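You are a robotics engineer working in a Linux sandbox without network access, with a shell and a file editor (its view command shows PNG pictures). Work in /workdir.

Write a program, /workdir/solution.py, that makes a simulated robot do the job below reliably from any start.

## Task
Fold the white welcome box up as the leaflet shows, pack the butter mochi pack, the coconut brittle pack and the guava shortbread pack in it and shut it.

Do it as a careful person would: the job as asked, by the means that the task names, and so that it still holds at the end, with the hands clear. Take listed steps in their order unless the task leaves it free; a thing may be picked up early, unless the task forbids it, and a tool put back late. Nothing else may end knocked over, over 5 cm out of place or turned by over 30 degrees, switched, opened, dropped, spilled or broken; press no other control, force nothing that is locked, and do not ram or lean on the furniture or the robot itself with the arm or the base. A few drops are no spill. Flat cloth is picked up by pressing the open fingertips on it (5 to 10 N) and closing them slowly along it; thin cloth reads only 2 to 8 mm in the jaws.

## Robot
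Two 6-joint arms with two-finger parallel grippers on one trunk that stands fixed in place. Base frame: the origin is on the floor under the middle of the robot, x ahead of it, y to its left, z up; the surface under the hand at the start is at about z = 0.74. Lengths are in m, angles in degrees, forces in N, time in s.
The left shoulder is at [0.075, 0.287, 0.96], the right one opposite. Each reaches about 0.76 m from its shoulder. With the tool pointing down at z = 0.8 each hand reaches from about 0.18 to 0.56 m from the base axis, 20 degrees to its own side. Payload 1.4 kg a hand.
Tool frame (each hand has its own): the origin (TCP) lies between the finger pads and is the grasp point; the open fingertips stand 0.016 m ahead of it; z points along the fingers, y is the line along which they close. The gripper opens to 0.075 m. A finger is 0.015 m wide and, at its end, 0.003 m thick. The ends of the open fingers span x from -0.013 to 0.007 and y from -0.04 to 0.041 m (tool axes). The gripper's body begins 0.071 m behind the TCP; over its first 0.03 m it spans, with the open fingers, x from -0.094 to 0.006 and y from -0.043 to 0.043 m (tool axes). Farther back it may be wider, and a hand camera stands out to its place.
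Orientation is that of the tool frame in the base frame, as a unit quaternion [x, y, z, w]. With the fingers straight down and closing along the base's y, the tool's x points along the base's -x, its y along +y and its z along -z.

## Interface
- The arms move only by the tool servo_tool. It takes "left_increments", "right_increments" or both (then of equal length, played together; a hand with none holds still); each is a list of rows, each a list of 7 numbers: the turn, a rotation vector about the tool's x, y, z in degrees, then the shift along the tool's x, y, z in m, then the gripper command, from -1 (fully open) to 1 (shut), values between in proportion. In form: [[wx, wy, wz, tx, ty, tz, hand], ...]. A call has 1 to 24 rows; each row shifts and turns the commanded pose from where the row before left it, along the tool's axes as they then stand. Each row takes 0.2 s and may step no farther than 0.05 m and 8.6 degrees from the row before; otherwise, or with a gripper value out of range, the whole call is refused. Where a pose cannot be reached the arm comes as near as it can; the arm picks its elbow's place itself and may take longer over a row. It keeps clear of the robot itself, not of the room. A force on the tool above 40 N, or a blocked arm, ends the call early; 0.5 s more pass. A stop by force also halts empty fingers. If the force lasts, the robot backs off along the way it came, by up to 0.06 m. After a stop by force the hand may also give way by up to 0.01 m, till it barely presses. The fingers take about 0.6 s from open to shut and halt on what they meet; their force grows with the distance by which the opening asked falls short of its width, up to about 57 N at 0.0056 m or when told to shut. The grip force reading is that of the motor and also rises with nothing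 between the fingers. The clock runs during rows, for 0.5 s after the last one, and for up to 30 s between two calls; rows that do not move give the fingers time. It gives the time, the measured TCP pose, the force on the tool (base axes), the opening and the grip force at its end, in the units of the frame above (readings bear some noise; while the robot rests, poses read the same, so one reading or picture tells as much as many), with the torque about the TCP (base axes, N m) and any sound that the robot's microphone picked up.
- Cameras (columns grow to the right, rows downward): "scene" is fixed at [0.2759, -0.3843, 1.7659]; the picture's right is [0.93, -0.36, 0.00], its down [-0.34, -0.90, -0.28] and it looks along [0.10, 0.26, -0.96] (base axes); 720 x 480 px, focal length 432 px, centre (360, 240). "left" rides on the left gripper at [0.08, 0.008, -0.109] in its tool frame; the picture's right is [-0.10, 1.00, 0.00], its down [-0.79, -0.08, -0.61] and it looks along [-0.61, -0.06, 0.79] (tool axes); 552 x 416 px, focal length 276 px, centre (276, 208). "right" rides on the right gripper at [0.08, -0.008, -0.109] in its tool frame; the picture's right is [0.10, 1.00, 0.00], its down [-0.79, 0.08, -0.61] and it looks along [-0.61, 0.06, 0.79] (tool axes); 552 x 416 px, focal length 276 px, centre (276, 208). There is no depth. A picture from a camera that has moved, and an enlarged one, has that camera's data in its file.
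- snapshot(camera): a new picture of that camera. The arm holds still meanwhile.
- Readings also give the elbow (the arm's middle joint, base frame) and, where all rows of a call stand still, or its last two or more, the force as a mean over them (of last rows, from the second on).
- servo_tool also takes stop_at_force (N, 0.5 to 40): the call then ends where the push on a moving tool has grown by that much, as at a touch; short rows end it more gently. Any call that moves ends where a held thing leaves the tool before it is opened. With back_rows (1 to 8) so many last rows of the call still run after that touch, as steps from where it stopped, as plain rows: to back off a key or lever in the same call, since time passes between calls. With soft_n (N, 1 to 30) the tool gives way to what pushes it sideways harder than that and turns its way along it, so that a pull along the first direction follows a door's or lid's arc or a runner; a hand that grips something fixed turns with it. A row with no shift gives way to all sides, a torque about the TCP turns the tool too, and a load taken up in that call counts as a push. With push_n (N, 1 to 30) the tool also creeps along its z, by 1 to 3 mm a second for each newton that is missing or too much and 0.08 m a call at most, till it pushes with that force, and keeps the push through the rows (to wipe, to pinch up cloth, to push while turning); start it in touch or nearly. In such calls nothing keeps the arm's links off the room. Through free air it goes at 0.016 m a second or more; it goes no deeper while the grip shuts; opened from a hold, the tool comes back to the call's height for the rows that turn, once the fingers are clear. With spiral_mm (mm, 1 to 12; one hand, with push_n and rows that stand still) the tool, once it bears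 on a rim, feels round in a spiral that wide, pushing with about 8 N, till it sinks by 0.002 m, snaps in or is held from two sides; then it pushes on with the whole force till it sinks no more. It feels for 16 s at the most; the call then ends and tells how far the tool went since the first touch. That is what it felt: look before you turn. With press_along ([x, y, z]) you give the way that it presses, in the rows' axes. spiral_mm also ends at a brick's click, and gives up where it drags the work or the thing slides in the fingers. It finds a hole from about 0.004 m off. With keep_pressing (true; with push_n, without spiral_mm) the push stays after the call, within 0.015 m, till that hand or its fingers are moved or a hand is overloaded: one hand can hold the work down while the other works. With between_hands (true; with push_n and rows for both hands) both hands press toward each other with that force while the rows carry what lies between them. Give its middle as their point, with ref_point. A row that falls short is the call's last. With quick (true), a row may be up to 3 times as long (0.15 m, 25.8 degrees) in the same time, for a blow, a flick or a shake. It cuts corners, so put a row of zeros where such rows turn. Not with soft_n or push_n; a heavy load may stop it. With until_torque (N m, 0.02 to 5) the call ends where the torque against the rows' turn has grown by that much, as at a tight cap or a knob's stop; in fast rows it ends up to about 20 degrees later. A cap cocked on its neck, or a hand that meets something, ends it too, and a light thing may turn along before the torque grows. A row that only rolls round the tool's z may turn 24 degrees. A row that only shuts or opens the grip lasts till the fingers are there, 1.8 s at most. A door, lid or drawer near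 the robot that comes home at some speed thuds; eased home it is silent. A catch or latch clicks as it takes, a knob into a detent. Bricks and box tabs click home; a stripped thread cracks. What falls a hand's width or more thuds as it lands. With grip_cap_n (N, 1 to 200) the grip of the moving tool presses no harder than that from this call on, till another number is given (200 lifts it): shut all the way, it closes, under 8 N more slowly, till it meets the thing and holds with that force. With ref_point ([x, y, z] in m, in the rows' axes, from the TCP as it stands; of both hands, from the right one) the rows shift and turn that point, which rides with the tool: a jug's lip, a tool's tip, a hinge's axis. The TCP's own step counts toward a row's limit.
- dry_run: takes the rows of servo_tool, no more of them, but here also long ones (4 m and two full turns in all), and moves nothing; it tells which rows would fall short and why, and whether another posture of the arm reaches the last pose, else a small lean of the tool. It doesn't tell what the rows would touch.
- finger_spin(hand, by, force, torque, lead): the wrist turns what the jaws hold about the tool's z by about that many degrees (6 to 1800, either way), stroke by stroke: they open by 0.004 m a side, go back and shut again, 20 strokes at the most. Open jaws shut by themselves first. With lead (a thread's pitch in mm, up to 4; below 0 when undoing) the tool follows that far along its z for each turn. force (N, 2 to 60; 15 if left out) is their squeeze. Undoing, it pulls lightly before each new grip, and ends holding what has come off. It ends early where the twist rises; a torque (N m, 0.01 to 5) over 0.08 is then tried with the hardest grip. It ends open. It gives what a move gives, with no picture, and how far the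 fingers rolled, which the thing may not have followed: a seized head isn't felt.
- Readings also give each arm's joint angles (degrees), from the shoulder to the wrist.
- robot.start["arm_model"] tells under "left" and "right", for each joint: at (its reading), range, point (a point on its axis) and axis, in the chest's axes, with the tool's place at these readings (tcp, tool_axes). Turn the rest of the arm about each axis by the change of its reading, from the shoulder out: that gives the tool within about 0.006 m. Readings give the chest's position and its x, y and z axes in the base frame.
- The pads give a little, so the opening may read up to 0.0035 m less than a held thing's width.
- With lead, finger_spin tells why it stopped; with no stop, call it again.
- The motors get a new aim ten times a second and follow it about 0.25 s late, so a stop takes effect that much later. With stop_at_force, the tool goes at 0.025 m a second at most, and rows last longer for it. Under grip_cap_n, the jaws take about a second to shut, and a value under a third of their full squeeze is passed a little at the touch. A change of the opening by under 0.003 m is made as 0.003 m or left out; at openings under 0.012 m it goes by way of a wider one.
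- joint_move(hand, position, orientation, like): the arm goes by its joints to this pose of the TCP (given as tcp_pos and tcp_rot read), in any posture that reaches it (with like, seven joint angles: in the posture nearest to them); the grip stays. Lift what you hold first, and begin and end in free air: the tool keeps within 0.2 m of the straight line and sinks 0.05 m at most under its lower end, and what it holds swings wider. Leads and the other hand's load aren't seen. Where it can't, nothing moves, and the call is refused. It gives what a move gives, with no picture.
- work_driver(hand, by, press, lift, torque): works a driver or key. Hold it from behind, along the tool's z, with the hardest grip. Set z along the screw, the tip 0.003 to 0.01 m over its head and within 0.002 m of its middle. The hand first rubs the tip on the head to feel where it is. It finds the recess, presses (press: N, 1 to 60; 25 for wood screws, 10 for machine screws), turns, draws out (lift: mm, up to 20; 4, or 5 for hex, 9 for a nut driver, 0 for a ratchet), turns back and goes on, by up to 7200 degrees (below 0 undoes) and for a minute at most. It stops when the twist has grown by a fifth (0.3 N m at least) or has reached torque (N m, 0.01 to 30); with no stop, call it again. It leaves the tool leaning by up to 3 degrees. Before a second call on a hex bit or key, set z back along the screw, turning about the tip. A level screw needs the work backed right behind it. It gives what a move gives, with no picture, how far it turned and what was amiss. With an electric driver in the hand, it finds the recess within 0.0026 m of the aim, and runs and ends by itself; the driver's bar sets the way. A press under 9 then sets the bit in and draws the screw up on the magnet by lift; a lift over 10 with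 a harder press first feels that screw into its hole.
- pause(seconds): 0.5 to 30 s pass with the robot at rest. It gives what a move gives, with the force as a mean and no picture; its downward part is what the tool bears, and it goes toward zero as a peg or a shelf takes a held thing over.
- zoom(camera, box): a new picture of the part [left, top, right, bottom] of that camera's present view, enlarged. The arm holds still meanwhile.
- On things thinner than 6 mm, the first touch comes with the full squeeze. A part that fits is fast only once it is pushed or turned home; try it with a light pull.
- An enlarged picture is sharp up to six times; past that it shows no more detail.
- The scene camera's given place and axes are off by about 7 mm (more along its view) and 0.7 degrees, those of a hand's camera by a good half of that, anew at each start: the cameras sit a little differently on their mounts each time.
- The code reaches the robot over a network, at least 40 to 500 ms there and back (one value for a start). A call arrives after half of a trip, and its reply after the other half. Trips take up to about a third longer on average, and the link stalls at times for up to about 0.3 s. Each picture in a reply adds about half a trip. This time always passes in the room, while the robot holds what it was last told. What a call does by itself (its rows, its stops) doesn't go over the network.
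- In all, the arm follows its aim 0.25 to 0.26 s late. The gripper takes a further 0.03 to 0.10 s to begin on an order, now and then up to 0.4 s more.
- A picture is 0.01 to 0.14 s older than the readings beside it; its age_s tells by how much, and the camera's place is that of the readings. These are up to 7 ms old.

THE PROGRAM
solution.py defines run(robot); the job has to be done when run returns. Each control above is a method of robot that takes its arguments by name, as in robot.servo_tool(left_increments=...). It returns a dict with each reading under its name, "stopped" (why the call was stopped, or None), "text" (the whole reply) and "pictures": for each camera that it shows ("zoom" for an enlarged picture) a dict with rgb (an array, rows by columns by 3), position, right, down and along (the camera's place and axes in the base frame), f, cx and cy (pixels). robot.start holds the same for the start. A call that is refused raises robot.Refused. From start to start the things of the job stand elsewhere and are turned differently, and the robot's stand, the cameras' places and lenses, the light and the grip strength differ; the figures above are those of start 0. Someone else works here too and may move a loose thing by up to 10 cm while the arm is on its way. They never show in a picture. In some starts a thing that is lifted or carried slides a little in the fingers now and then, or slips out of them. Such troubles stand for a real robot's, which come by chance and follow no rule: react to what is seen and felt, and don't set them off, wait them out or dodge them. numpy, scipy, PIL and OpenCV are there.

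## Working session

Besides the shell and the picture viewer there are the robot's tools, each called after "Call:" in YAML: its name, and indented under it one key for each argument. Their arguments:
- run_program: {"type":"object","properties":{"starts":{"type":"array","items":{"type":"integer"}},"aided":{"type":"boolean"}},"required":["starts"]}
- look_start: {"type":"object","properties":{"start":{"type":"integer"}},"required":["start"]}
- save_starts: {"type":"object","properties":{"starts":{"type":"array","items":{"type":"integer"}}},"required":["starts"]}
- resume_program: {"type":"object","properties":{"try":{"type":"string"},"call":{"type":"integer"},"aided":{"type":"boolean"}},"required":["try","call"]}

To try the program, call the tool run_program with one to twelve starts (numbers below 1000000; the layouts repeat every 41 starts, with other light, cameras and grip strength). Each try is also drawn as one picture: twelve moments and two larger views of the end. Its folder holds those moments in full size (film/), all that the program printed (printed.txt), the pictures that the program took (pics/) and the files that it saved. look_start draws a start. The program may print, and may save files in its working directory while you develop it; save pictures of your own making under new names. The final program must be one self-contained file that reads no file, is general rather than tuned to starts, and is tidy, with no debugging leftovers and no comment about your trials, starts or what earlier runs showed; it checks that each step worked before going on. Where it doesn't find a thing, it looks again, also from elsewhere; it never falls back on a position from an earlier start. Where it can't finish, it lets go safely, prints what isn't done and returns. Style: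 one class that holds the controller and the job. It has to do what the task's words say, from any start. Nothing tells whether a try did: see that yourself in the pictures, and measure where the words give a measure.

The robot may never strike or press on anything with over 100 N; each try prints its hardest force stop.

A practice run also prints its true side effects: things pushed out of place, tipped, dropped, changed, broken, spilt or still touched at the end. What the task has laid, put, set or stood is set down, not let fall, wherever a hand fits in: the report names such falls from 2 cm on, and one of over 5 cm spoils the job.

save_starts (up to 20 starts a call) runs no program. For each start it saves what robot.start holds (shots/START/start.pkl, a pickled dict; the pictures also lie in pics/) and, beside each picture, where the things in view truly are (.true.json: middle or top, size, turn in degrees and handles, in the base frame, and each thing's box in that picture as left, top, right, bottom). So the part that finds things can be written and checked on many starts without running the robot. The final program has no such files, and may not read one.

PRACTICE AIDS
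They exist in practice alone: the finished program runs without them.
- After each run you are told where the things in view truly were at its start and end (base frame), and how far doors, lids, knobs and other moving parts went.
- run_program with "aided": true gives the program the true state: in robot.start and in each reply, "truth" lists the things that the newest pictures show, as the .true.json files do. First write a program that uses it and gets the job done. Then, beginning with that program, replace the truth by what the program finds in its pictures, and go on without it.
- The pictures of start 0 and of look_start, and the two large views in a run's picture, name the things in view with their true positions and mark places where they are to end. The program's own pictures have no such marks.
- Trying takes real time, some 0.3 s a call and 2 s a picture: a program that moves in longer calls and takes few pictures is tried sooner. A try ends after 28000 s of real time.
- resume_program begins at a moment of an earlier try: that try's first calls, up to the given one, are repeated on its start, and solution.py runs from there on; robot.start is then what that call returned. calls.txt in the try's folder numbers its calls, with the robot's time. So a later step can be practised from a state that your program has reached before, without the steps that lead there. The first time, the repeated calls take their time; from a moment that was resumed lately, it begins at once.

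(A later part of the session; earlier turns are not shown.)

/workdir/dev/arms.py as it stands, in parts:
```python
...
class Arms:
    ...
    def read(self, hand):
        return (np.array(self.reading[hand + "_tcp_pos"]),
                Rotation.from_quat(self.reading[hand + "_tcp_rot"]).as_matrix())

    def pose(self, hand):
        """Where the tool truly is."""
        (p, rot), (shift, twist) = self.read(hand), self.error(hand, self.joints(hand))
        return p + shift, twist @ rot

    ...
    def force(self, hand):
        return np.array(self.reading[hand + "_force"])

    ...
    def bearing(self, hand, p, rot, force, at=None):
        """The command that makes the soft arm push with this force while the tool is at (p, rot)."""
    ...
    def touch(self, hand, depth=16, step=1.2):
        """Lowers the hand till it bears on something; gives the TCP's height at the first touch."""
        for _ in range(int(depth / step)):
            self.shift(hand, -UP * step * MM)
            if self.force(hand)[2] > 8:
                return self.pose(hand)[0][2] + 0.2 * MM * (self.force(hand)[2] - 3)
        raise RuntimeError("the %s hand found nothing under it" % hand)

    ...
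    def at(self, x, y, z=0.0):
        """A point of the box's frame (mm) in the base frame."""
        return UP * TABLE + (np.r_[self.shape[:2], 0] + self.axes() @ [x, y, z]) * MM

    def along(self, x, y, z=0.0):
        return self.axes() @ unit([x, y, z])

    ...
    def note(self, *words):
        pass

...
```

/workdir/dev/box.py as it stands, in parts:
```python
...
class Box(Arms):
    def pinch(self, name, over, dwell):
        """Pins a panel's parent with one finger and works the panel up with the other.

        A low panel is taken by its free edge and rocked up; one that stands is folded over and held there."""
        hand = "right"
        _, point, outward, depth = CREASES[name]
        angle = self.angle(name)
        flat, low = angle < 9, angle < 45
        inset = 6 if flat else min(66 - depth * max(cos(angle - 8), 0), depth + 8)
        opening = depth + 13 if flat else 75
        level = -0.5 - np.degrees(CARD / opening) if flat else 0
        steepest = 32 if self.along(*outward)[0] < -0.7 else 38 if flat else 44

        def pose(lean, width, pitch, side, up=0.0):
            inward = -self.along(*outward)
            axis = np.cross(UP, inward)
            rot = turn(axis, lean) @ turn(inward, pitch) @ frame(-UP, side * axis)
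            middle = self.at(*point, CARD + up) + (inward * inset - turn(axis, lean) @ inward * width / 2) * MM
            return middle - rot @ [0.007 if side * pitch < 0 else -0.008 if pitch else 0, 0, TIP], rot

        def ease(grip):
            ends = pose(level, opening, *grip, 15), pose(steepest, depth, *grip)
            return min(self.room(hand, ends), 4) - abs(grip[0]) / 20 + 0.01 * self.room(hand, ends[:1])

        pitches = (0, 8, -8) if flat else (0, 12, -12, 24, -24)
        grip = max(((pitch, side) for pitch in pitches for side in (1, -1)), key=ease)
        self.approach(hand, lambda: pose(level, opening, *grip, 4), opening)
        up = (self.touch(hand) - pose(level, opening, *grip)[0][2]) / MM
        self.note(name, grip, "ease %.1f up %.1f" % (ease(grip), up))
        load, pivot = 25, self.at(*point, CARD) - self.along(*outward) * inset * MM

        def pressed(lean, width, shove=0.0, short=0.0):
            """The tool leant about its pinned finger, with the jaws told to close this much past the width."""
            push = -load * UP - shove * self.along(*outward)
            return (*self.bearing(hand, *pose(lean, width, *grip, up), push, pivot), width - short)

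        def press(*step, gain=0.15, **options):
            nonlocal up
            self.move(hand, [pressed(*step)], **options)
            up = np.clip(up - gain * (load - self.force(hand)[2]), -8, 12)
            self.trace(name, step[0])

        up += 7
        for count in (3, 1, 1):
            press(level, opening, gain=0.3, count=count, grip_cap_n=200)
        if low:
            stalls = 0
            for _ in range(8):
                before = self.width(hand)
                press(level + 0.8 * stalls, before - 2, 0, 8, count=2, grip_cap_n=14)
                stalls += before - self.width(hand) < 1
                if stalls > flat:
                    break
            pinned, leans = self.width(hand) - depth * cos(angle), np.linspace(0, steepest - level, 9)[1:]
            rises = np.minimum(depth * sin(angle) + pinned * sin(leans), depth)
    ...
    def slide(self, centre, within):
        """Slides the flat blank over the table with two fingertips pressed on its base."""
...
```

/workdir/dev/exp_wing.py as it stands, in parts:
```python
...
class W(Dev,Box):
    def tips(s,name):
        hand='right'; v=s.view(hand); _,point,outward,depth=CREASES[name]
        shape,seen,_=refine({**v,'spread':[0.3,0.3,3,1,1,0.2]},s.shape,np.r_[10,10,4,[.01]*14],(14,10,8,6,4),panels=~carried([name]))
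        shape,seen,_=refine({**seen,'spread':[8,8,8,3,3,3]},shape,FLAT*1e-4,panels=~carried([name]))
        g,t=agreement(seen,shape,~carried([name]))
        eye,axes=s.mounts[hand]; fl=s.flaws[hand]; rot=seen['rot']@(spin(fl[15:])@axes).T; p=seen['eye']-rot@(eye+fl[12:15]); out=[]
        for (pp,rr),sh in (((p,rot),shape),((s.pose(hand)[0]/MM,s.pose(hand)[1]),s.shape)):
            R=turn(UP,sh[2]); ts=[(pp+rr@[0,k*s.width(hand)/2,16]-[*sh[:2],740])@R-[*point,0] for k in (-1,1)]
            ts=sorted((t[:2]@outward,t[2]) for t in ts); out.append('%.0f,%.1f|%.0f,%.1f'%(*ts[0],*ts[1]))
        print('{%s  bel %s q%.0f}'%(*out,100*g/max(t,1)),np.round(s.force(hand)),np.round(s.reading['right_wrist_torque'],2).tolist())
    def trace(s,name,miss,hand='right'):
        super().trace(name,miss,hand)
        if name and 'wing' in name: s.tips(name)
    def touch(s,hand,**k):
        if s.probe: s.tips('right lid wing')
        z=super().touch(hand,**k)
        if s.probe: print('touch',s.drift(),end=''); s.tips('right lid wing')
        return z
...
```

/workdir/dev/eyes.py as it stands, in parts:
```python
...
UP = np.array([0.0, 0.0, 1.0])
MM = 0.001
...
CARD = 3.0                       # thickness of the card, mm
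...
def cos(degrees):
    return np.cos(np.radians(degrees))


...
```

Call:
run_program:
  starts: [7,8,14,16]
  aided: true

```text
start 7: the program ran to its end; ended at 289 s after 166 calls; force stops 0; side effects: none; picture: runs/094_start7/film.png
truly, at the start (base frame, m): white welcome box middle [0.433, -0.182, 0.741], turned -157.0 degrees; butter mochi pack middle [0.389, 0.157, 0.751], turned 85.0 degrees; white welcome box inside top [0.433, -0.183, 0.743], turned -157.0 degrees; coconut brittle pack middle [0.534, 0.199, 0.749], turned -95.0 degrees; guava shortbread pack middle [0.563, 0.099, 0.75], turned 105.0 degrees; white welcome box right front ear middle [0.285, -0.116, 0.741], turned to -0.0 degrees (shut 90.0, open 0.0); white welcome box front wall middle [0.388, -0.075, 0.741], turned to -0.0 degrees (shut 90.0, open 0.0); white welcome box wall top middle [0.377, -0.05, 0.741], turned to -0.0 degrees (shut 90.0, open 0.0); white welcome box right side middle [0.331, -0.225, 0.741], turned to 0.0 degrees (shut 90.0, open 0.0); white welcome box inner wall middle [0.367, -0.025, 0.741], turned to 0.0 degrees (shut 90.0, open 0.0); white welcome box left front ear middle [0.489, -0.03, 0.741], turned to -0.0 degrees (shut 90.0, open 0.0); white welcome box right back ear middle [0.376, -0.331, 0.741], turned to 0.0 degrees (shut 90.0, open 0.0); white welcome box left side middle [0.535, -0.139, 0.741], turned to 0.0 degrees (shut 90.0, open 0.0); white welcome box back wall middle [0.478, -0.288, 0.741], turned to -0.0 degrees (shut 90.0, open 0.0); white welcome box left back ear middle [0.579, -0.245, 0.741], turned to 0.0 degrees (shut 90.0, open 0.0); white welcome box right lid wing middle [0.429, -0.432, 0.741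], turned to 0.0 degrees (shut 90.0, open 0.0)
truly, at the end (base frame, m): white welcome box middle [0.443, -0.098, 0.742], turned -168.0 degrees; butter mochi pack middle [0.389, 0.157, 0.751], turned 85.0 degrees; white welcome box inside top [0.443, -0.1, 0.743], turned -168.0 degrees; coconut brittle pack middle [0.534, 0.199, 0.749], turned -95.0 degrees; guava shortbread pack middle [0.563, 0.102, 0.75], turned 102.0 degrees; white welcome box lid middle [0.491, -0.319, 0.741], turned to 0.0 degrees (shut 90.0, open 0.0); white welcome box left lid wing middle [0.59, -0.301, 0.742], turned to 0.0 degrees (shut 90.0, open 0.0); white welcome box lid flap middle [0.513, -0.423, 0.742], turned to 0.1 degrees (shut 90.0, open 0.0); white welcome box right lid wing middle [0.393, -0.344, 0.744], turned to 8.8 degrees (shut 90.0, open 0.0); white welcome box back wall middle [0.467, -0.211, 0.742], turned to -0.0 degrees (shut 90.0, open 0.0); white welcome box left back ear middle [0.575, -0.187, 0.742], turned to 0.1 degrees (shut 90.0, open 0.0); bamboo torch leaflet middle [0.756, -0.396, 0.873], turned 90.0 degrees; white welcome box right back ear middle [0.359, -0.234, 0.742], turned to 0.1 degrees (shut 90.0, open 0.0); red syrup bottle middle [0.56, -0.615, 0.803], turned -94.0 degrees; white welcome box left side middle [0.551, -0.075, 0.742], turned to 0.1 degrees (shut 90.0, open 0.0); white welcome box right side middle [0.335, -0.122, 0.742], turned to 0.1 degrees (shut 90.0, open 0.0)
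truly, parts that move: white welcome box right front ear turns from 90 (shut) to 0 (open) degrees: -0 at the start, -0 to -0 on the way, 0 at the end; white welcome box front wall turns from 90 (shut) to 0 (open) degrees: -0 at the start, -0 to -0 on the way, 0 at the end; white welcome box wall top turns from 90 (shut) to 0 (open) degrees: -0 at the start, -0 to -0 on the way, -0 at the end; white welcome box right side turns from 90 (shut) to 0 (open) degrees: 0 at the start, 0 to 0.1 on the way, 0.1 at the end; white welcome box inner wall turns from 90 (shut) to 0 (open) degrees: 0 at the start, 0 to 0 on the way, -0 at the end; white welcome box left front ear turns from 90 (shut) to 0 (open) degrees: -0 at the start, -0 to 0.5 on the way, 0.5 at the end; white welcome box right back ear turns from 90 (shut) to 0 (open) degrees: 0 at the start, 0 to 0.1 on the way, 0.1 at the end; white welcome box left side turns from 90 (shut) to 0 (open) degrees: 0 at the start, 0 to 0.1 on the way, 0.1 at the end
find_blank@4 calibrate@42 place@82 wing@166
 [166] t289 [0.443, -0.098] -168.0  rlw=9

start 8: the program ran to its end; ended at 318 s after 174 calls; force stops 1, the hardest at 40 N; side effects: none; picture: runs/094_start8/film.png
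truly, at the start (base frame, m): white welcome box middle [0.493, -0.238, 0.741], turned 167.0 degrees; butter mochi pack middle [0.378, 0.078, 0.751], turned -99.0 degrees; white welcome box inside top [0.493, -0.24, 0.743], turned 167.0 degrees; coconut brittle pack middle [0.573, 0.08, 0.749], turned 113.0 degrees; guava shortbread pack middle [0.356, -0.004, 0.75], turned -105.0 degrees; white welcome box right side middle [0.385, -0.212, 0.741], turned to 0.0 degrees (shut 90.0, open 0.0); white welcome box right back ear middle [0.359, -0.324, 0.741], turned to 0.0 degrees (shut 90.0, open 0.0); white welcome box right front ear middle [0.413, -0.098, 0.741], turned to -0.0 degrees (shut 90.0, open 0.0); white welcome box back wall middle [0.466, -0.351, 0.741], turned to -0.0 degrees (shut 90.0, open 0.0); white welcome box front wall middle [0.52, -0.125, 0.741], turned to -0.0 degrees (shut 90.0, open 0.0); white welcome box right lid wing middle [0.342, -0.438, 0.741], turned to 0.0 degrees (shut 90.0, open 0.0); white welcome box wall top middle [0.526, -0.099, 0.741], turned to -0.0 degrees (shut 90.0, open 0.0); white welcome box inner wall middle [0.533, -0.073, 0.741], turned to 0.0 degrees (shut 90.0, open 0.0); white welcome box lid middle [0.44, -0.458, 0.741], turned to 0.0 degrees (shut 90.0, open 0.0); white welcome box left side middle [0.601, -0.264, 0.741], turned to 0.0 degrees (shut 90.0, open 0.0); white welcome box left back ear middle [0.574, -0.376, 0.741], turned to 0.0 degrees (shut 90.0, open 0.0)
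truly, at the end (base frame, m): white welcome box middle [0.443, -0.115, 0.742], turned 176.0 degrees; butter mochi pack middle [0.371, 0.106, 0.751], turned -90.0 degrees; white welcome box inside top [0.443, -0.117, 0.743], turned 176.0 degrees; coconut brittle pack middle [0.572, 0.1, 0.749], turned 93.0 degrees; guava shortbread pack middle [0.312, 0.062, 0.75], turned -91.0 degrees; white welcome box lid middle [0.429, -0.341, 0.741], turned to 0.0 degrees (shut 90.0, open 0.0); white welcome box left lid wing middle [0.529, -0.351, 0.742], turned to 0.0 degrees (shut 90.0, open 0.0); white welcome box lid flap middle [0.422, -0.447, 0.742], turned to 0.1 degrees (shut 90.0, open 0.0); white welcome box right lid wing middle [0.331, -0.338, 0.752], turned to 33.0 degrees (shut 90.0, open 0.0); white welcome box back wall middle [0.436, -0.231, 0.742], turned to -0.0 degrees (shut 90.0, open 0.0); white welcome box left back ear middle [0.546, -0.238, 0.742], turned to 0.1 degrees (shut 90.0, open 0.0); white welcome box right back ear middle [0.326, -0.223, 0.742], turned to 0.2 degrees (shut 90.0, open 0.0); white welcome box left side middle [0.554, -0.123, 0.742], turned to 0.1 degrees (shut 90.0, open 0.0); bamboo torch leaflet middle [0.756, -0.496, 0.873], turned 90.0 degrees; white welcome box right side middle [0.333, -0.108, 0.742], turned to 0.1 degrees (shut 90.0, open 0.0); red syrup bottle middle [0.56, -0.715, 0.803], turned -94.0 degrees
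truly, parts that move: white welcome box right side turns from 90 (shut) to 0 (open) degrees: 0 at the start, 0 to 0.1 on the way, 0.1 at the end; white welcome box right back ear turns from 90 (shut) to 0 (open) degrees: 0 at the start, 0 to 0.2 on the way, 0.2 at the end; white welcome box right front ear turns from 90 (shut) to 0 (open) degrees: -0 at the start, -0 to 0.8 on the way, 0.5 at the end; white welcome box back wall turns from 90 (shut) to 0 (open) degrees: -0 at the start, -0.1 to -0 on the way, -0 at the end; white welcome box front wall turns from 90 (shut) to 0 (open) degrees: -0 at the start, -0 to 0.4 on the way, 0.3 at the end; white welcome box right lid wing turns from 90 (shut) to 0 (open) degrees: 0 at the start, 0 to 60.7 on the way, 33 at the end; white welcome box wall top turns from 90 (shut) to 0 (open) degrees: -0 at the start, -0 to 0.2 on the way, 0.2 at the end; white welcome box inner wall turns from 90 (shut) to 0 (open) degrees: 0 at the start, 0 to 0.1 on the way, 0.1 at the end
find_blank@4 calibrate@37 place@96 wing@174
 [174] t318 [0.443, -0.115] 176.0  rlw=33

start 14: the program ran to its end; ended at 210 s after 140 calls; force stops 0; side effects: none; picture: runs/094_start14/film.png
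truly, at the start (base frame, m): white welcome box middle [0.492, -0.24, 0.741], turned 152.0 degrees; butter mochi pack middle [0.403, 0.119, 0.751], turned -93.0 degrees; white welcome box inside top [0.491, -0.241, 0.743], turned 152.0 degrees; coconut brittle pack middle [0.598, 0.014, 0.749], turned -116.0 degrees; guava shortbread pack middle [0.443, 0.018, 0.75], turned 117.0 degrees; white welcome box right side middle [0.395, -0.187, 0.741], turned to 0.0 degrees (shut 90.0, open 0.0); white welcome box right back ear middle [0.34, -0.288, 0.741], turned to 0.0 degrees (shut 90.0, open 0.0); white welcome box back wall middle [0.437, -0.341, 0.741], turned to -0.0 degrees (shut 90.0, open 0.0); white welcome box right front ear middle [0.451, -0.084, 0.741], turned to -0.0 degrees (shut 90.0, open 0.0); white welcome box right lid wing middle [0.295, -0.394, 0.741], turned to 0.0 degrees (shut 90.0, open 0.0); white welcome box front wall middle [0.547, -0.138, 0.741], turned to -0.0 degrees (shut 90.0, open 0.0); white welcome box lid middle [0.385, -0.439, 0.741], turned to 0.0 degrees (shut 90.0, open 0.0); white welcome box wall top middle [0.56, -0.114, 0.741], turned to -0.0 degrees (shut 90.0, open 0.0); white welcome box left side middle [0.59, -0.292, 0.741], turned to 0.0 degrees (shut 90.0, open 0.0); white welcome box inner wall middle [0.573, -0.09, 0.741], turned to 0.0 degrees (shut 90.0, open 0.0); white welcome box left back ear middle [0.535, -0.393, 0.741], turned to 0.0 degrees (shut 90.0, open 0.0)
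truly, at the end (base frame, m): white welcome box middle [0.471, -0.108, 0.742], turned 164.0 degrees; butter mochi pack middle [0.386, 0.155, 0.751], turned -67.0 degrees; white welcome box inside top [0.471, -0.11, 0.743], turned 164.0 degrees; coconut brittle pack middle [0.614, 0.07, 0.749], turned -128.0 degrees; guava shortbread pack middle [0.402, 0.115, 0.75], turned 113.0 degrees; white welcome box lid middle [0.409, -0.326, 0.741], turned to 0.0 degrees (shut 90.0, open 0.0); white welcome box left lid wing middle [0.505, -0.357, 0.742], turned to 0.0 degrees (shut 90.0, open 0.0); white welcome box lid flap middle [0.38, -0.428, 0.742], turned to 0.1 degrees (shut 90.0, open 0.0); white welcome box back wall middle [0.439, -0.22, 0.742], turned to -0.0 degrees (shut 90.0, open 0.0); white welcome box right lid wing middle [0.311, -0.301, 0.743], turned to 4.1 degrees (shut 90.0, open 0.0); white welcome box left back ear middle [0.546, -0.249, 0.742], turned to 0.1 degrees (shut 90.0, open 0.0); white welcome box right back ear middle [0.333, -0.189, 0.742], turned to 0.1 degrees (shut 90.0, open 0.0); white welcome box left side middle [0.577, -0.139, 0.742], turned to 0.1 degrees (shut 90.0, open 0.0); white welcome box right side middle [0.365, -0.078, 0.742], turned to 0.3 degrees (shut 90.0, open 0.0); red syrup bottle middle [0.61, -0.665, 0.803], turned -94.0 degrees; bamboo torch leaflet middle [0.806, -0.446, 0.873], turned 90.0 degrees
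truly, parts that move: white welcome box right side turns from 90 (shut) to 0 (open) degrees: 0 at the start, 0 to 0.3 on the way, 0.3 at the end; white welcome box right back ear turns from 90 (shut) to 0 (open) degrees: 0 at the start, 0 to 0.1 on the way, 0.1 at the end; white welcome box back wall turns from 90 (shut) to 0 (open) degrees: -0 at the start, -0 to -0 on the way, -0 at the end; white welcome box right front ear turns from 90 (shut) to 0 (open) degrees: -0 at the start, -0 to 0.2 on the way, 0.2 at the end; white welcome box right lid wing turns from 90 (shut) to 0 (open) degrees: 0 at the start, 0 to 4.4 on the way, 4.1 at the end; white welcome box front wall turns from 90 (shut) to 0 (open) degrees: -0 at the start, -0 to 0.3 on the way, -0 at the end; white welcome box lid turns from 90 (shut) to 0 (open) degrees: 0 at the start, 0 to 0 on the way, 0 at the end; white welcome box wall top turns from 90 (shut) to 0 (open) degrees: -0 at the start, -0 to 0.2 on the way, 0.2 at the end
find_blank@4 calibrate@34 place@70 wing@140
 [140] t210 [0.471, -0.108] 164.0  rlw=4

start 16: the program ran to its end; ended at 299 s after 157 calls; force stops 0; side effects: none; picture: runs/094_start16/film.png
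truly, at the start (base frame, m): white welcome box middle [0.419, -0.211, 0.741], turned 161.0 degrees; butter mochi pack middle [0.37, 0.08, 0.751], turned 145.0 degrees; white welcome box inside top [0.418, -0.213, 0.743], turned 161.0 degrees; coconut brittle pack middle [0.505, 0.145, 0.749], turned -81.0 degrees; guava shortbread pack middle [0.532, 0.058, 0.75], turned -108.0 degrees; white welcome box right side middle [0.315, -0.174, 0.741], turned to 0.0 degrees (shut 90.0, open 0.0); white welcome box right front ear middle [0.354, -0.063, 0.741], turned to -0.0 degrees (shut 90.0, open 0.0); white welcome box right back ear middle [0.276, -0.283, 0.741], turned to 0.0 degrees (shut 90.0, open 0.0); white welcome box back wall middle [0.38, -0.32, 0.741], turned to -0.0 degrees (shut 90.0, open 0.0); white welcome box inner wall middle [0.476, -0.051, 0.741], turned to 0.0 degrees (shut 90.0, open 0.0); white welcome box front wall middle [0.458, -0.102, 0.741], turned to -0.0 degrees (shut 90.0, open 0.0); white welcome box wall top middle [0.467, -0.076, 0.741], turned to -0.0 degrees (shut 90.0, open 0.0); white welcome box right lid wing middle [0.248, -0.394, 0.741], turned to 0.0 degrees (shut 90.0, open 0.0); white welcome box left side middle [0.523, -0.248, 0.741], turned to 0.0 degrees (shut 90.0, open 0.0); white welcome box lid middle [0.344, -0.424, 0.741], turned to 0.0 degrees (shut 90.0, open 0.0); white welcome box left back ear middle [0.485, -0.356, 0.741], turned to 0.0 degrees (shut 90.0, open 0.0)
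truly, at the end (base frame, m): white welcome box middle [0.451, -0.102, 0.742], turned 161.0 degrees; butter mochi pack middle [0.361, 0.094, 0.751], turned 134.0 degrees; white welcome box inside top [0.45, -0.104, 0.743], turned 161.0 degrees; coconut brittle pack middle [0.505, 0.151, 0.749], turned -84.0 degrees; guava shortbread pack middle [0.546, 0.094, 0.75], turned -106.0 degrees; white welcome box lid middle [0.377, -0.316, 0.741], turned to 0.0 degrees (shut 90.0, open 0.0); white welcome box left lid wing middle [0.471, -0.352, 0.742], turned to 0.0 degrees (shut 90.0, open 0.0); white welcome box lid flap middle [0.343, -0.416, 0.742], turned to 0.1 degrees (shut 90.0, open 0.0); white welcome box right lid wing middle [0.281, -0.286, 0.742], turned to 0.1 degrees (shut 90.0, open 0.0); white welcome box back wall middle [0.413, -0.212, 0.742], turned to -0.0 degrees (shut 90.0, open 0.0); white welcome box left back ear middle [0.518, -0.247, 0.742], turned to 0.1 degrees (shut 90.0, open 0.0); white welcome box right back ear middle [0.309, -0.175, 0.742], turned to 0.1 degrees (shut 90.0, open 0.0); white welcome box left side middle [0.556, -0.138, 0.742], turned to 0.1 degrees (shut 90.0, open 0.0); white welcome box right side middle [0.346, -0.066, 0.742], turned to 0.1 degrees (shut 90.0, open 0.0); red syrup bottle middle [0.56, -0.665, 0.803], turned -94.0 degrees; bamboo torch leaflet middle [0.756, -0.446, 0.873], turned 90.0 degrees
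truly, parts that move: white welcome box right side turns from 90 (shut) to 0 (open) degrees: 0 at the start, 0 to 0.1 on the way, 0.1 at the end; white welcome box right front ear turns from 90 (shut) to 0 (open) degrees: -0 at the start, -0 to 0.6 on the way, 0.5 at the end; white welcome box right back ear turns from 90 (shut) to 0 (open) degrees: 0 at the start, 0 to 0.1 on the way, 0.1 at the end; white welcome box back wall turns from 90 (shut) to 0 (open) degrees: -0 at the start, -0.1 to -0 on the way, -0 at the end; white welcome box inner wall turns from 90 (shut) to 0 (open) degrees: 0 at the start, 0 to 0.3 on the way, 0.3 at the end; white welcome box front wall turns from 90 (shut) to 0 (open) degrees: -0 at the start, -0 to 0.4 on the way, -0 at the end; white welcome box wall top turns from 90 (shut) to 0 (open) degrees: -0 at the start, -0 to 0.3 on the way, 0.3 at the end; white welcome box right lid wing turns from 90 (shut) to 0 (open) degrees: 0 at the start, 0 to 2 on the way, 0.1 at the end
find_blank@4 calibrate@41 place@81 wing@157
 [157] t299 [0.451, -0.102] 161.0
```

```bash
cd /workdir/runs; for s in 7 8 14 16; do echo "--- $s"; sed -n '/== place/,$p' 094_start$s/log.txt | cut -c1-200 | head -12; done
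```

```text
--- 7
== place [82] t173 [0.446, -0.097] -167.0  
 Lr88(-6,-10,-2);{-4,7.0|48,3.6  bel -6,6.8|47,3.5 q96} [0. 0. 2.] [-0.01, 0.09, 0.02]
touch {-3,2.2|49,-1.0  bel -5,1.6|48,-1.4 q95} [-2.  1.  9.] [-0.11, 0.19, 0.02]
   right lid wing (0, 1) ease 4.5 up 0.0; -3:0/w51/F10 {-3,2.5|49,-0.6  bel -1,0.7|50,-1.9 q94} [ 4. -1. 10.] [0.07, 0.29, 0.15]
-3:0/w51/F20 {-2,1.6|49,-1.3  bel 1,-1.7|53,-3.7 q92} [ 3. -1. 20.] [-0.05, 0.46, 0.03]
-3:0/w51/F24 {-1,-1.7|51,-3.7  bel 1,-2.1|53,-4.0 q20} [ 3. -1. 24.] [-0.08, 0.51, 0.09]
-3:0/w43/F24 {1,-2.0|44,-3.8  bel 5,-2.3|48,-3.9 q22} [ 2. -5. 24.] [0.08, -0.02, 0.06]
-3:0/w41/F24 {-1,0.9|40,-1.4  bel 4,-1.7|45,-3.3 q93} [-2. -4. 24.] [0.27, -0.49, -0.03]
-3:1/w41/F25 {-1,0.6|40,-1.2  bel 4,-2.0|45,-3.2 q85} [-3. -6. 25.] [0.28, -0.53, -0.1]
-2:2/w41/F25 {-0,0.8|41,-0.4  bel 4,-2.0|45,-2.5 q92} [-3. -5. 25.] [0.18, -0.52, -0.12]
99:5/w29/F15 {1,0.3|25,15.5  bel -3,-0.4|21,15.0 q95} [-9. -0. 15.] [0.03, -0.02, -0.01]
 Lr85(-7,-12,-1); Lr85(-7,-10,-1); M rlw=5+1;
--- 8
== place [96] t196 [0.442, -0.116] 176.0  
 Lr87(1,6,1);{-3,6.9|49,4.1  bel -6,6.7|46,3.9 q93} [-0.  0.  2.] [-0.02, 0.06, 0.01]
touch {-2,2.9|50,0.3  bel -5,2.5|47,-0.0 q92} [-4. -0. 14.] [-0.12, 0.0, 0.0]
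   right lid wing (0, 1) ease 4.4 up 2.1; -3:0/w51/F7 {-2,4.3|50,1.0  bel -1,3.1|51,0.1 q92} [ 7. -2.  7.] [0.06, 0.2, 0.08]
-3:0/w51/F25 {-1,3.3|50,-0.1  bel 2,1.1|54,-1.4 q90} [ 4. -2. 25.] [0.03, 0.42, 0.08]
-3:0/w51/F24 {-1,3.4|50,-0.0  bel 2,1.2|54,-1.3 q91} [ 2. -2. 24.] [-0.07, 0.38, 0.07]
-3:0/w43/F23 {2,2.2|45,-0.0  bel 7,0.5|50,-1.1 q90} [-1. -4. 23.] [0.06, -0.53, -0.09]
-3:0/w38/F24 {2,2.4|40,0.5  bel 5,0.8|44,-0.6 q92} [-2. -4. 24.] [0.07, -0.76, -0.22]
-3:1/w38/F25 {2,2.0|40,0.2  bel 6,0.5|44,-0.8 q92} [-4. -3. 25.] [0.0, -0.78, -0.08]
-2:1/w38/F25 {2,2.3|40,1.1  bel 5,0.6|43,-0.2 q91} [-3. -4. 25.] [0.14, -0.77, -0.15]
99:36/w37/F26 {2,1.4|33,21.2  bel -1,1.1|30,20.9 q92} [-7. -2. 26.] [-0.17, -0.46, -0.29]
 Lr85(1,5,0); Lr83(1,5,0); M rlw=16-0;
--- 14
== place [70] t134 [0.457, -0.103] 165.0  
 Lr87(-15,-14,-2);{-6,6.1|46,2.9  bel -6,6.5|46,3.1 q99} [1. 0. 2.] [-0.03, 0.05, -0.06]
touch {-6,4.0|45,0.8  bel -6,5.1|46,1.5 q99} [-2.  1.  8.] [-0.04, -0.12, -0.01]
   right lid wing (0, -1) ease 4.3 up 3.1; -3:0/w52/F3<-3,-1,-1> {-5,4.5|46,2.6  bel 4,4.9|56,2.9 q98} [5. 1. 3.] [-0.19, -0.18, -0.05]
-3:0/w52/F26 {-6,3.1|46,1.4  bel 6,2.0|58,0.4 q91} [-3.  3. 26.] [-0.25, -0.59, 0.05]
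-3:0/w52/F26 {-6,3.3|46,1.6  bel 6,2.0|58,0.4 q91} [-2.  4. 26.] [-0.22, -0.57, 0.04]
-3:0/w45/F23 {-6,3.2|38,1.6  bel 6,2.5|51,0.9 q88} [-0.  4. 23.] [-0.35, -0.51, -0.1]
-3:1/w45/F25 {-6,3.1|38,1.9  bel 5,2.8|50,1.6 q90} [-2.  6. 25.] [-0.31, -0.53, 0.07]
-2:2/w45/F24 {-6,3.1|39,2.3  bel 5,2.7|50,1.8 q91} [-2.  6. 24.] [-0.42, -0.48, 0.01]
99:3/w33/F13<8,-2,0> {-6,3.0|23,19.4  bel -10,3.9|18,20.7 q76} [-8.  1. 13.] [-0.04, -0.02, -0.01]
 Lr84(-16,-12,-1); Lr83(-15,-15,-1); M rlw=3+3;
 Lr88(-15,-13,-1);{-7,6.0|45,2.8  bel -6,6.9|46,3.5 q99} [-1. -0.  3.] [0.01, 0.09, -0.06]
--- 16
== place [81] t183 [0.442, -0.103] 161.0  
 Lr88(-1,-9,-2);{-5,4.3|47,0.6  bel -7,6.9|45,3.2 q98} [-0.  0.  3.] [-0.02, 0.03, 0.0]
touch {-5,1.3|47,-2.4  bel -6,3.2|46,-0.4 q99} [-3. -0.  9.] [0.01, -0.12, 0.03]
   right lid wing (0, -1) ease 4.3 up 1.4; -3:0/w52/F-1<-2,0,-1> {-3,2.2|49,0.4  bel 4,3.6|56,2.0 q98} [ 4.  1. -1.] [-0.09, -0.18, -0.01]
-3:0/w51/F27 {-2,0.3|49,-1.5  bel 6,0.2|57,-0.9 q96} [-2.  6. 27.] [-0.28, -0.74, 0.12]
-3:0/w52/F26 {-2,0.2|49,-1.6  bel 5,0.9|57,-0.4 q96} [-3.  3. 26.] [-0.2, -0.64, 0.12]
-3:0/w43/F25 {-2,0.8|41,-1.2  bel 5,1.3|48,-0.2 q99} [-1.  5. 25.] [-0.23, -0.54, 0.06]
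-3:1/w42/F27 {-1,0.7|40,-0.9  bel 5,1.4|47,0.3 q98} [-2.  7. 27.] [-0.25, -0.54, 0.17]
-3:1/w41/F27 {-1,0.7|40,-0.8  bel 5,1.2|46,0.2 q98} [-3.  6. 27.] [-0.23, -0.58, 0.19]
-2:2/w41/F26 {-2,0.5|40,-0.7  bel 4,1.5|45,0.8 q98} [-4.  5. 26.] [-0.1, -0.53, 0.09]
99:0/w30/F13<7,0,1> {-4,1.6|23,16.5  bel -12,2.0|14,17.0 q96} [-8.  0. 13.] [-0.1, -0.02, -0.07]
 Lr83(-1,-10,-2); Lr80(-1,-11,-2); M rlw=0+2;
```

```bash
cd /workdir/dev; cp box.py box_v4.py; cp arms.py arms_v5.py; python - <<'E'
s=open('box.py').read()
s=s.replace("""        inset = 6 if flat else min(66 - depth * max(cos(angle - 8), 0), depth + 8)
        opening = depth + 13 if flat else 75
        level = -0.5 - np.degrees(CARD / opening) if flat else 0
        steepest = 32 if self.along(*outward)[0] < -0.7 else 38 if flat else 44
""","""        near = self.along(*outward)[0] < -0.7
        inset = 14 if flat else min(66 - depth * max(cos(angle - 8), 0), depth + 8)
        opening = depth + 23 if flat else 75
        level = -0.5 - 2 * near - np.degrees(CARD / opening) if flat else 0
        steepest = 32 if near else 38 if flat else 44
""")
s=s.replace("""        up = (self.touch(hand) - pose(level, opening, *grip)[0][2]) / MM
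        self.note(name, grip, "ease %.1f up %.1f" % (ease(grip), up))
        load, pivot = 25, self.at(*point, CARD) - self.along(*outward) * inset * MM
""","""        self.touch(hand)
        load, pivot = 25, self.at(*point, CARD) - self.along(*outward) * inset * MM
        borne = self.bearing(hand, *pose(level, opening, *grip), -self.force(hand)[2] * UP, pivot)
        up = (self.command[hand][0] - borne[0])[2] / MM
        self.note(name, grip, "ease %.1f up %.1f" % (ease(grip), up))
""")
s=s.replace("""        up += 7
        for count in (3, 1, 1):
            press(level, opening, gain=0.3, count=count, grip_cap_n=200)
""","""        for count in (4, 1):
            press(level, opening, gain=0.3, count=count, grip_cap_n=200)
""")
open('box.py','w').write(s)
s=open('arms.py').read()
s=s.replace('''        """Lowers the hand till it bears on something; gives the TCP's height at the first touch."""''','''        """Lowers the hand till it bears on something."""''')
s=s.replace("                return self.pose(hand)[0][2] + 0.2 * MM * (self.force(hand)[2] - 3)\n","                return\n")
open('arms.py','w').write(s)
s=open('exp_wing.py').read()
s=s.replace("out.append('%.0f,%.1f|%.0f,%.1f'%(*ts[0],*ts[1]))","out.append('p%.0f d%.1f'%(-ts[0][0],ts[0][1]-ts[1][1]))")
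s=s.replace("print('{%s  bel %s q%.0f}'%(*out,100*g/max(t,1)),np.round(s.force(hand)),np.round(s.reading['right_wrist_torque'],2).tolist())","print('{%s}'%(out[0] if g>0.7*t else '?'),end=' ')")
s=s.replace("        if name and 'wing' in name: s.tips(name)","        s.k+=1\n        if s.probe and name and s.k in (2,4,6): s.tips(name)")
s=s[:s.index("    def touch")]+'''    probe=False; k=0
    def place(s): s.row=s.shape[1]*MM
    def wing(s):
        for name,x,dy in (('right side',min(0.45,s.shape[0]*MM),0),('left side',0.40,0),('lid flap',0.41,1),('left lid wing',0.41,1),('right lid wing',0.44,1)):
            if dy: s.row=np.clip(-0.08,s.y0+0.05,s.y0+0.12)
            else: s.y0=s.row
            s.slide(np.array([x,s.row]),18); s.probe=True; s.k=0; s.pinch(name,164,3); s.probe=False
    def steps(s): return [s.find_blank,s.calibrate,s.place,s.wing]
'''
open('exp_wing.py','w').write(s)
E
grep -n "touch(" box.py arms.py
```

```text
box.py:64:        self.touch(hand)
box.py:134:            self.touch(hand)
box.py:194:        self.touch(hand)
box.py:388:        self.touch(hand)
arms.py:244:    def touch(self, hand, depth=16, step=1.2):
```

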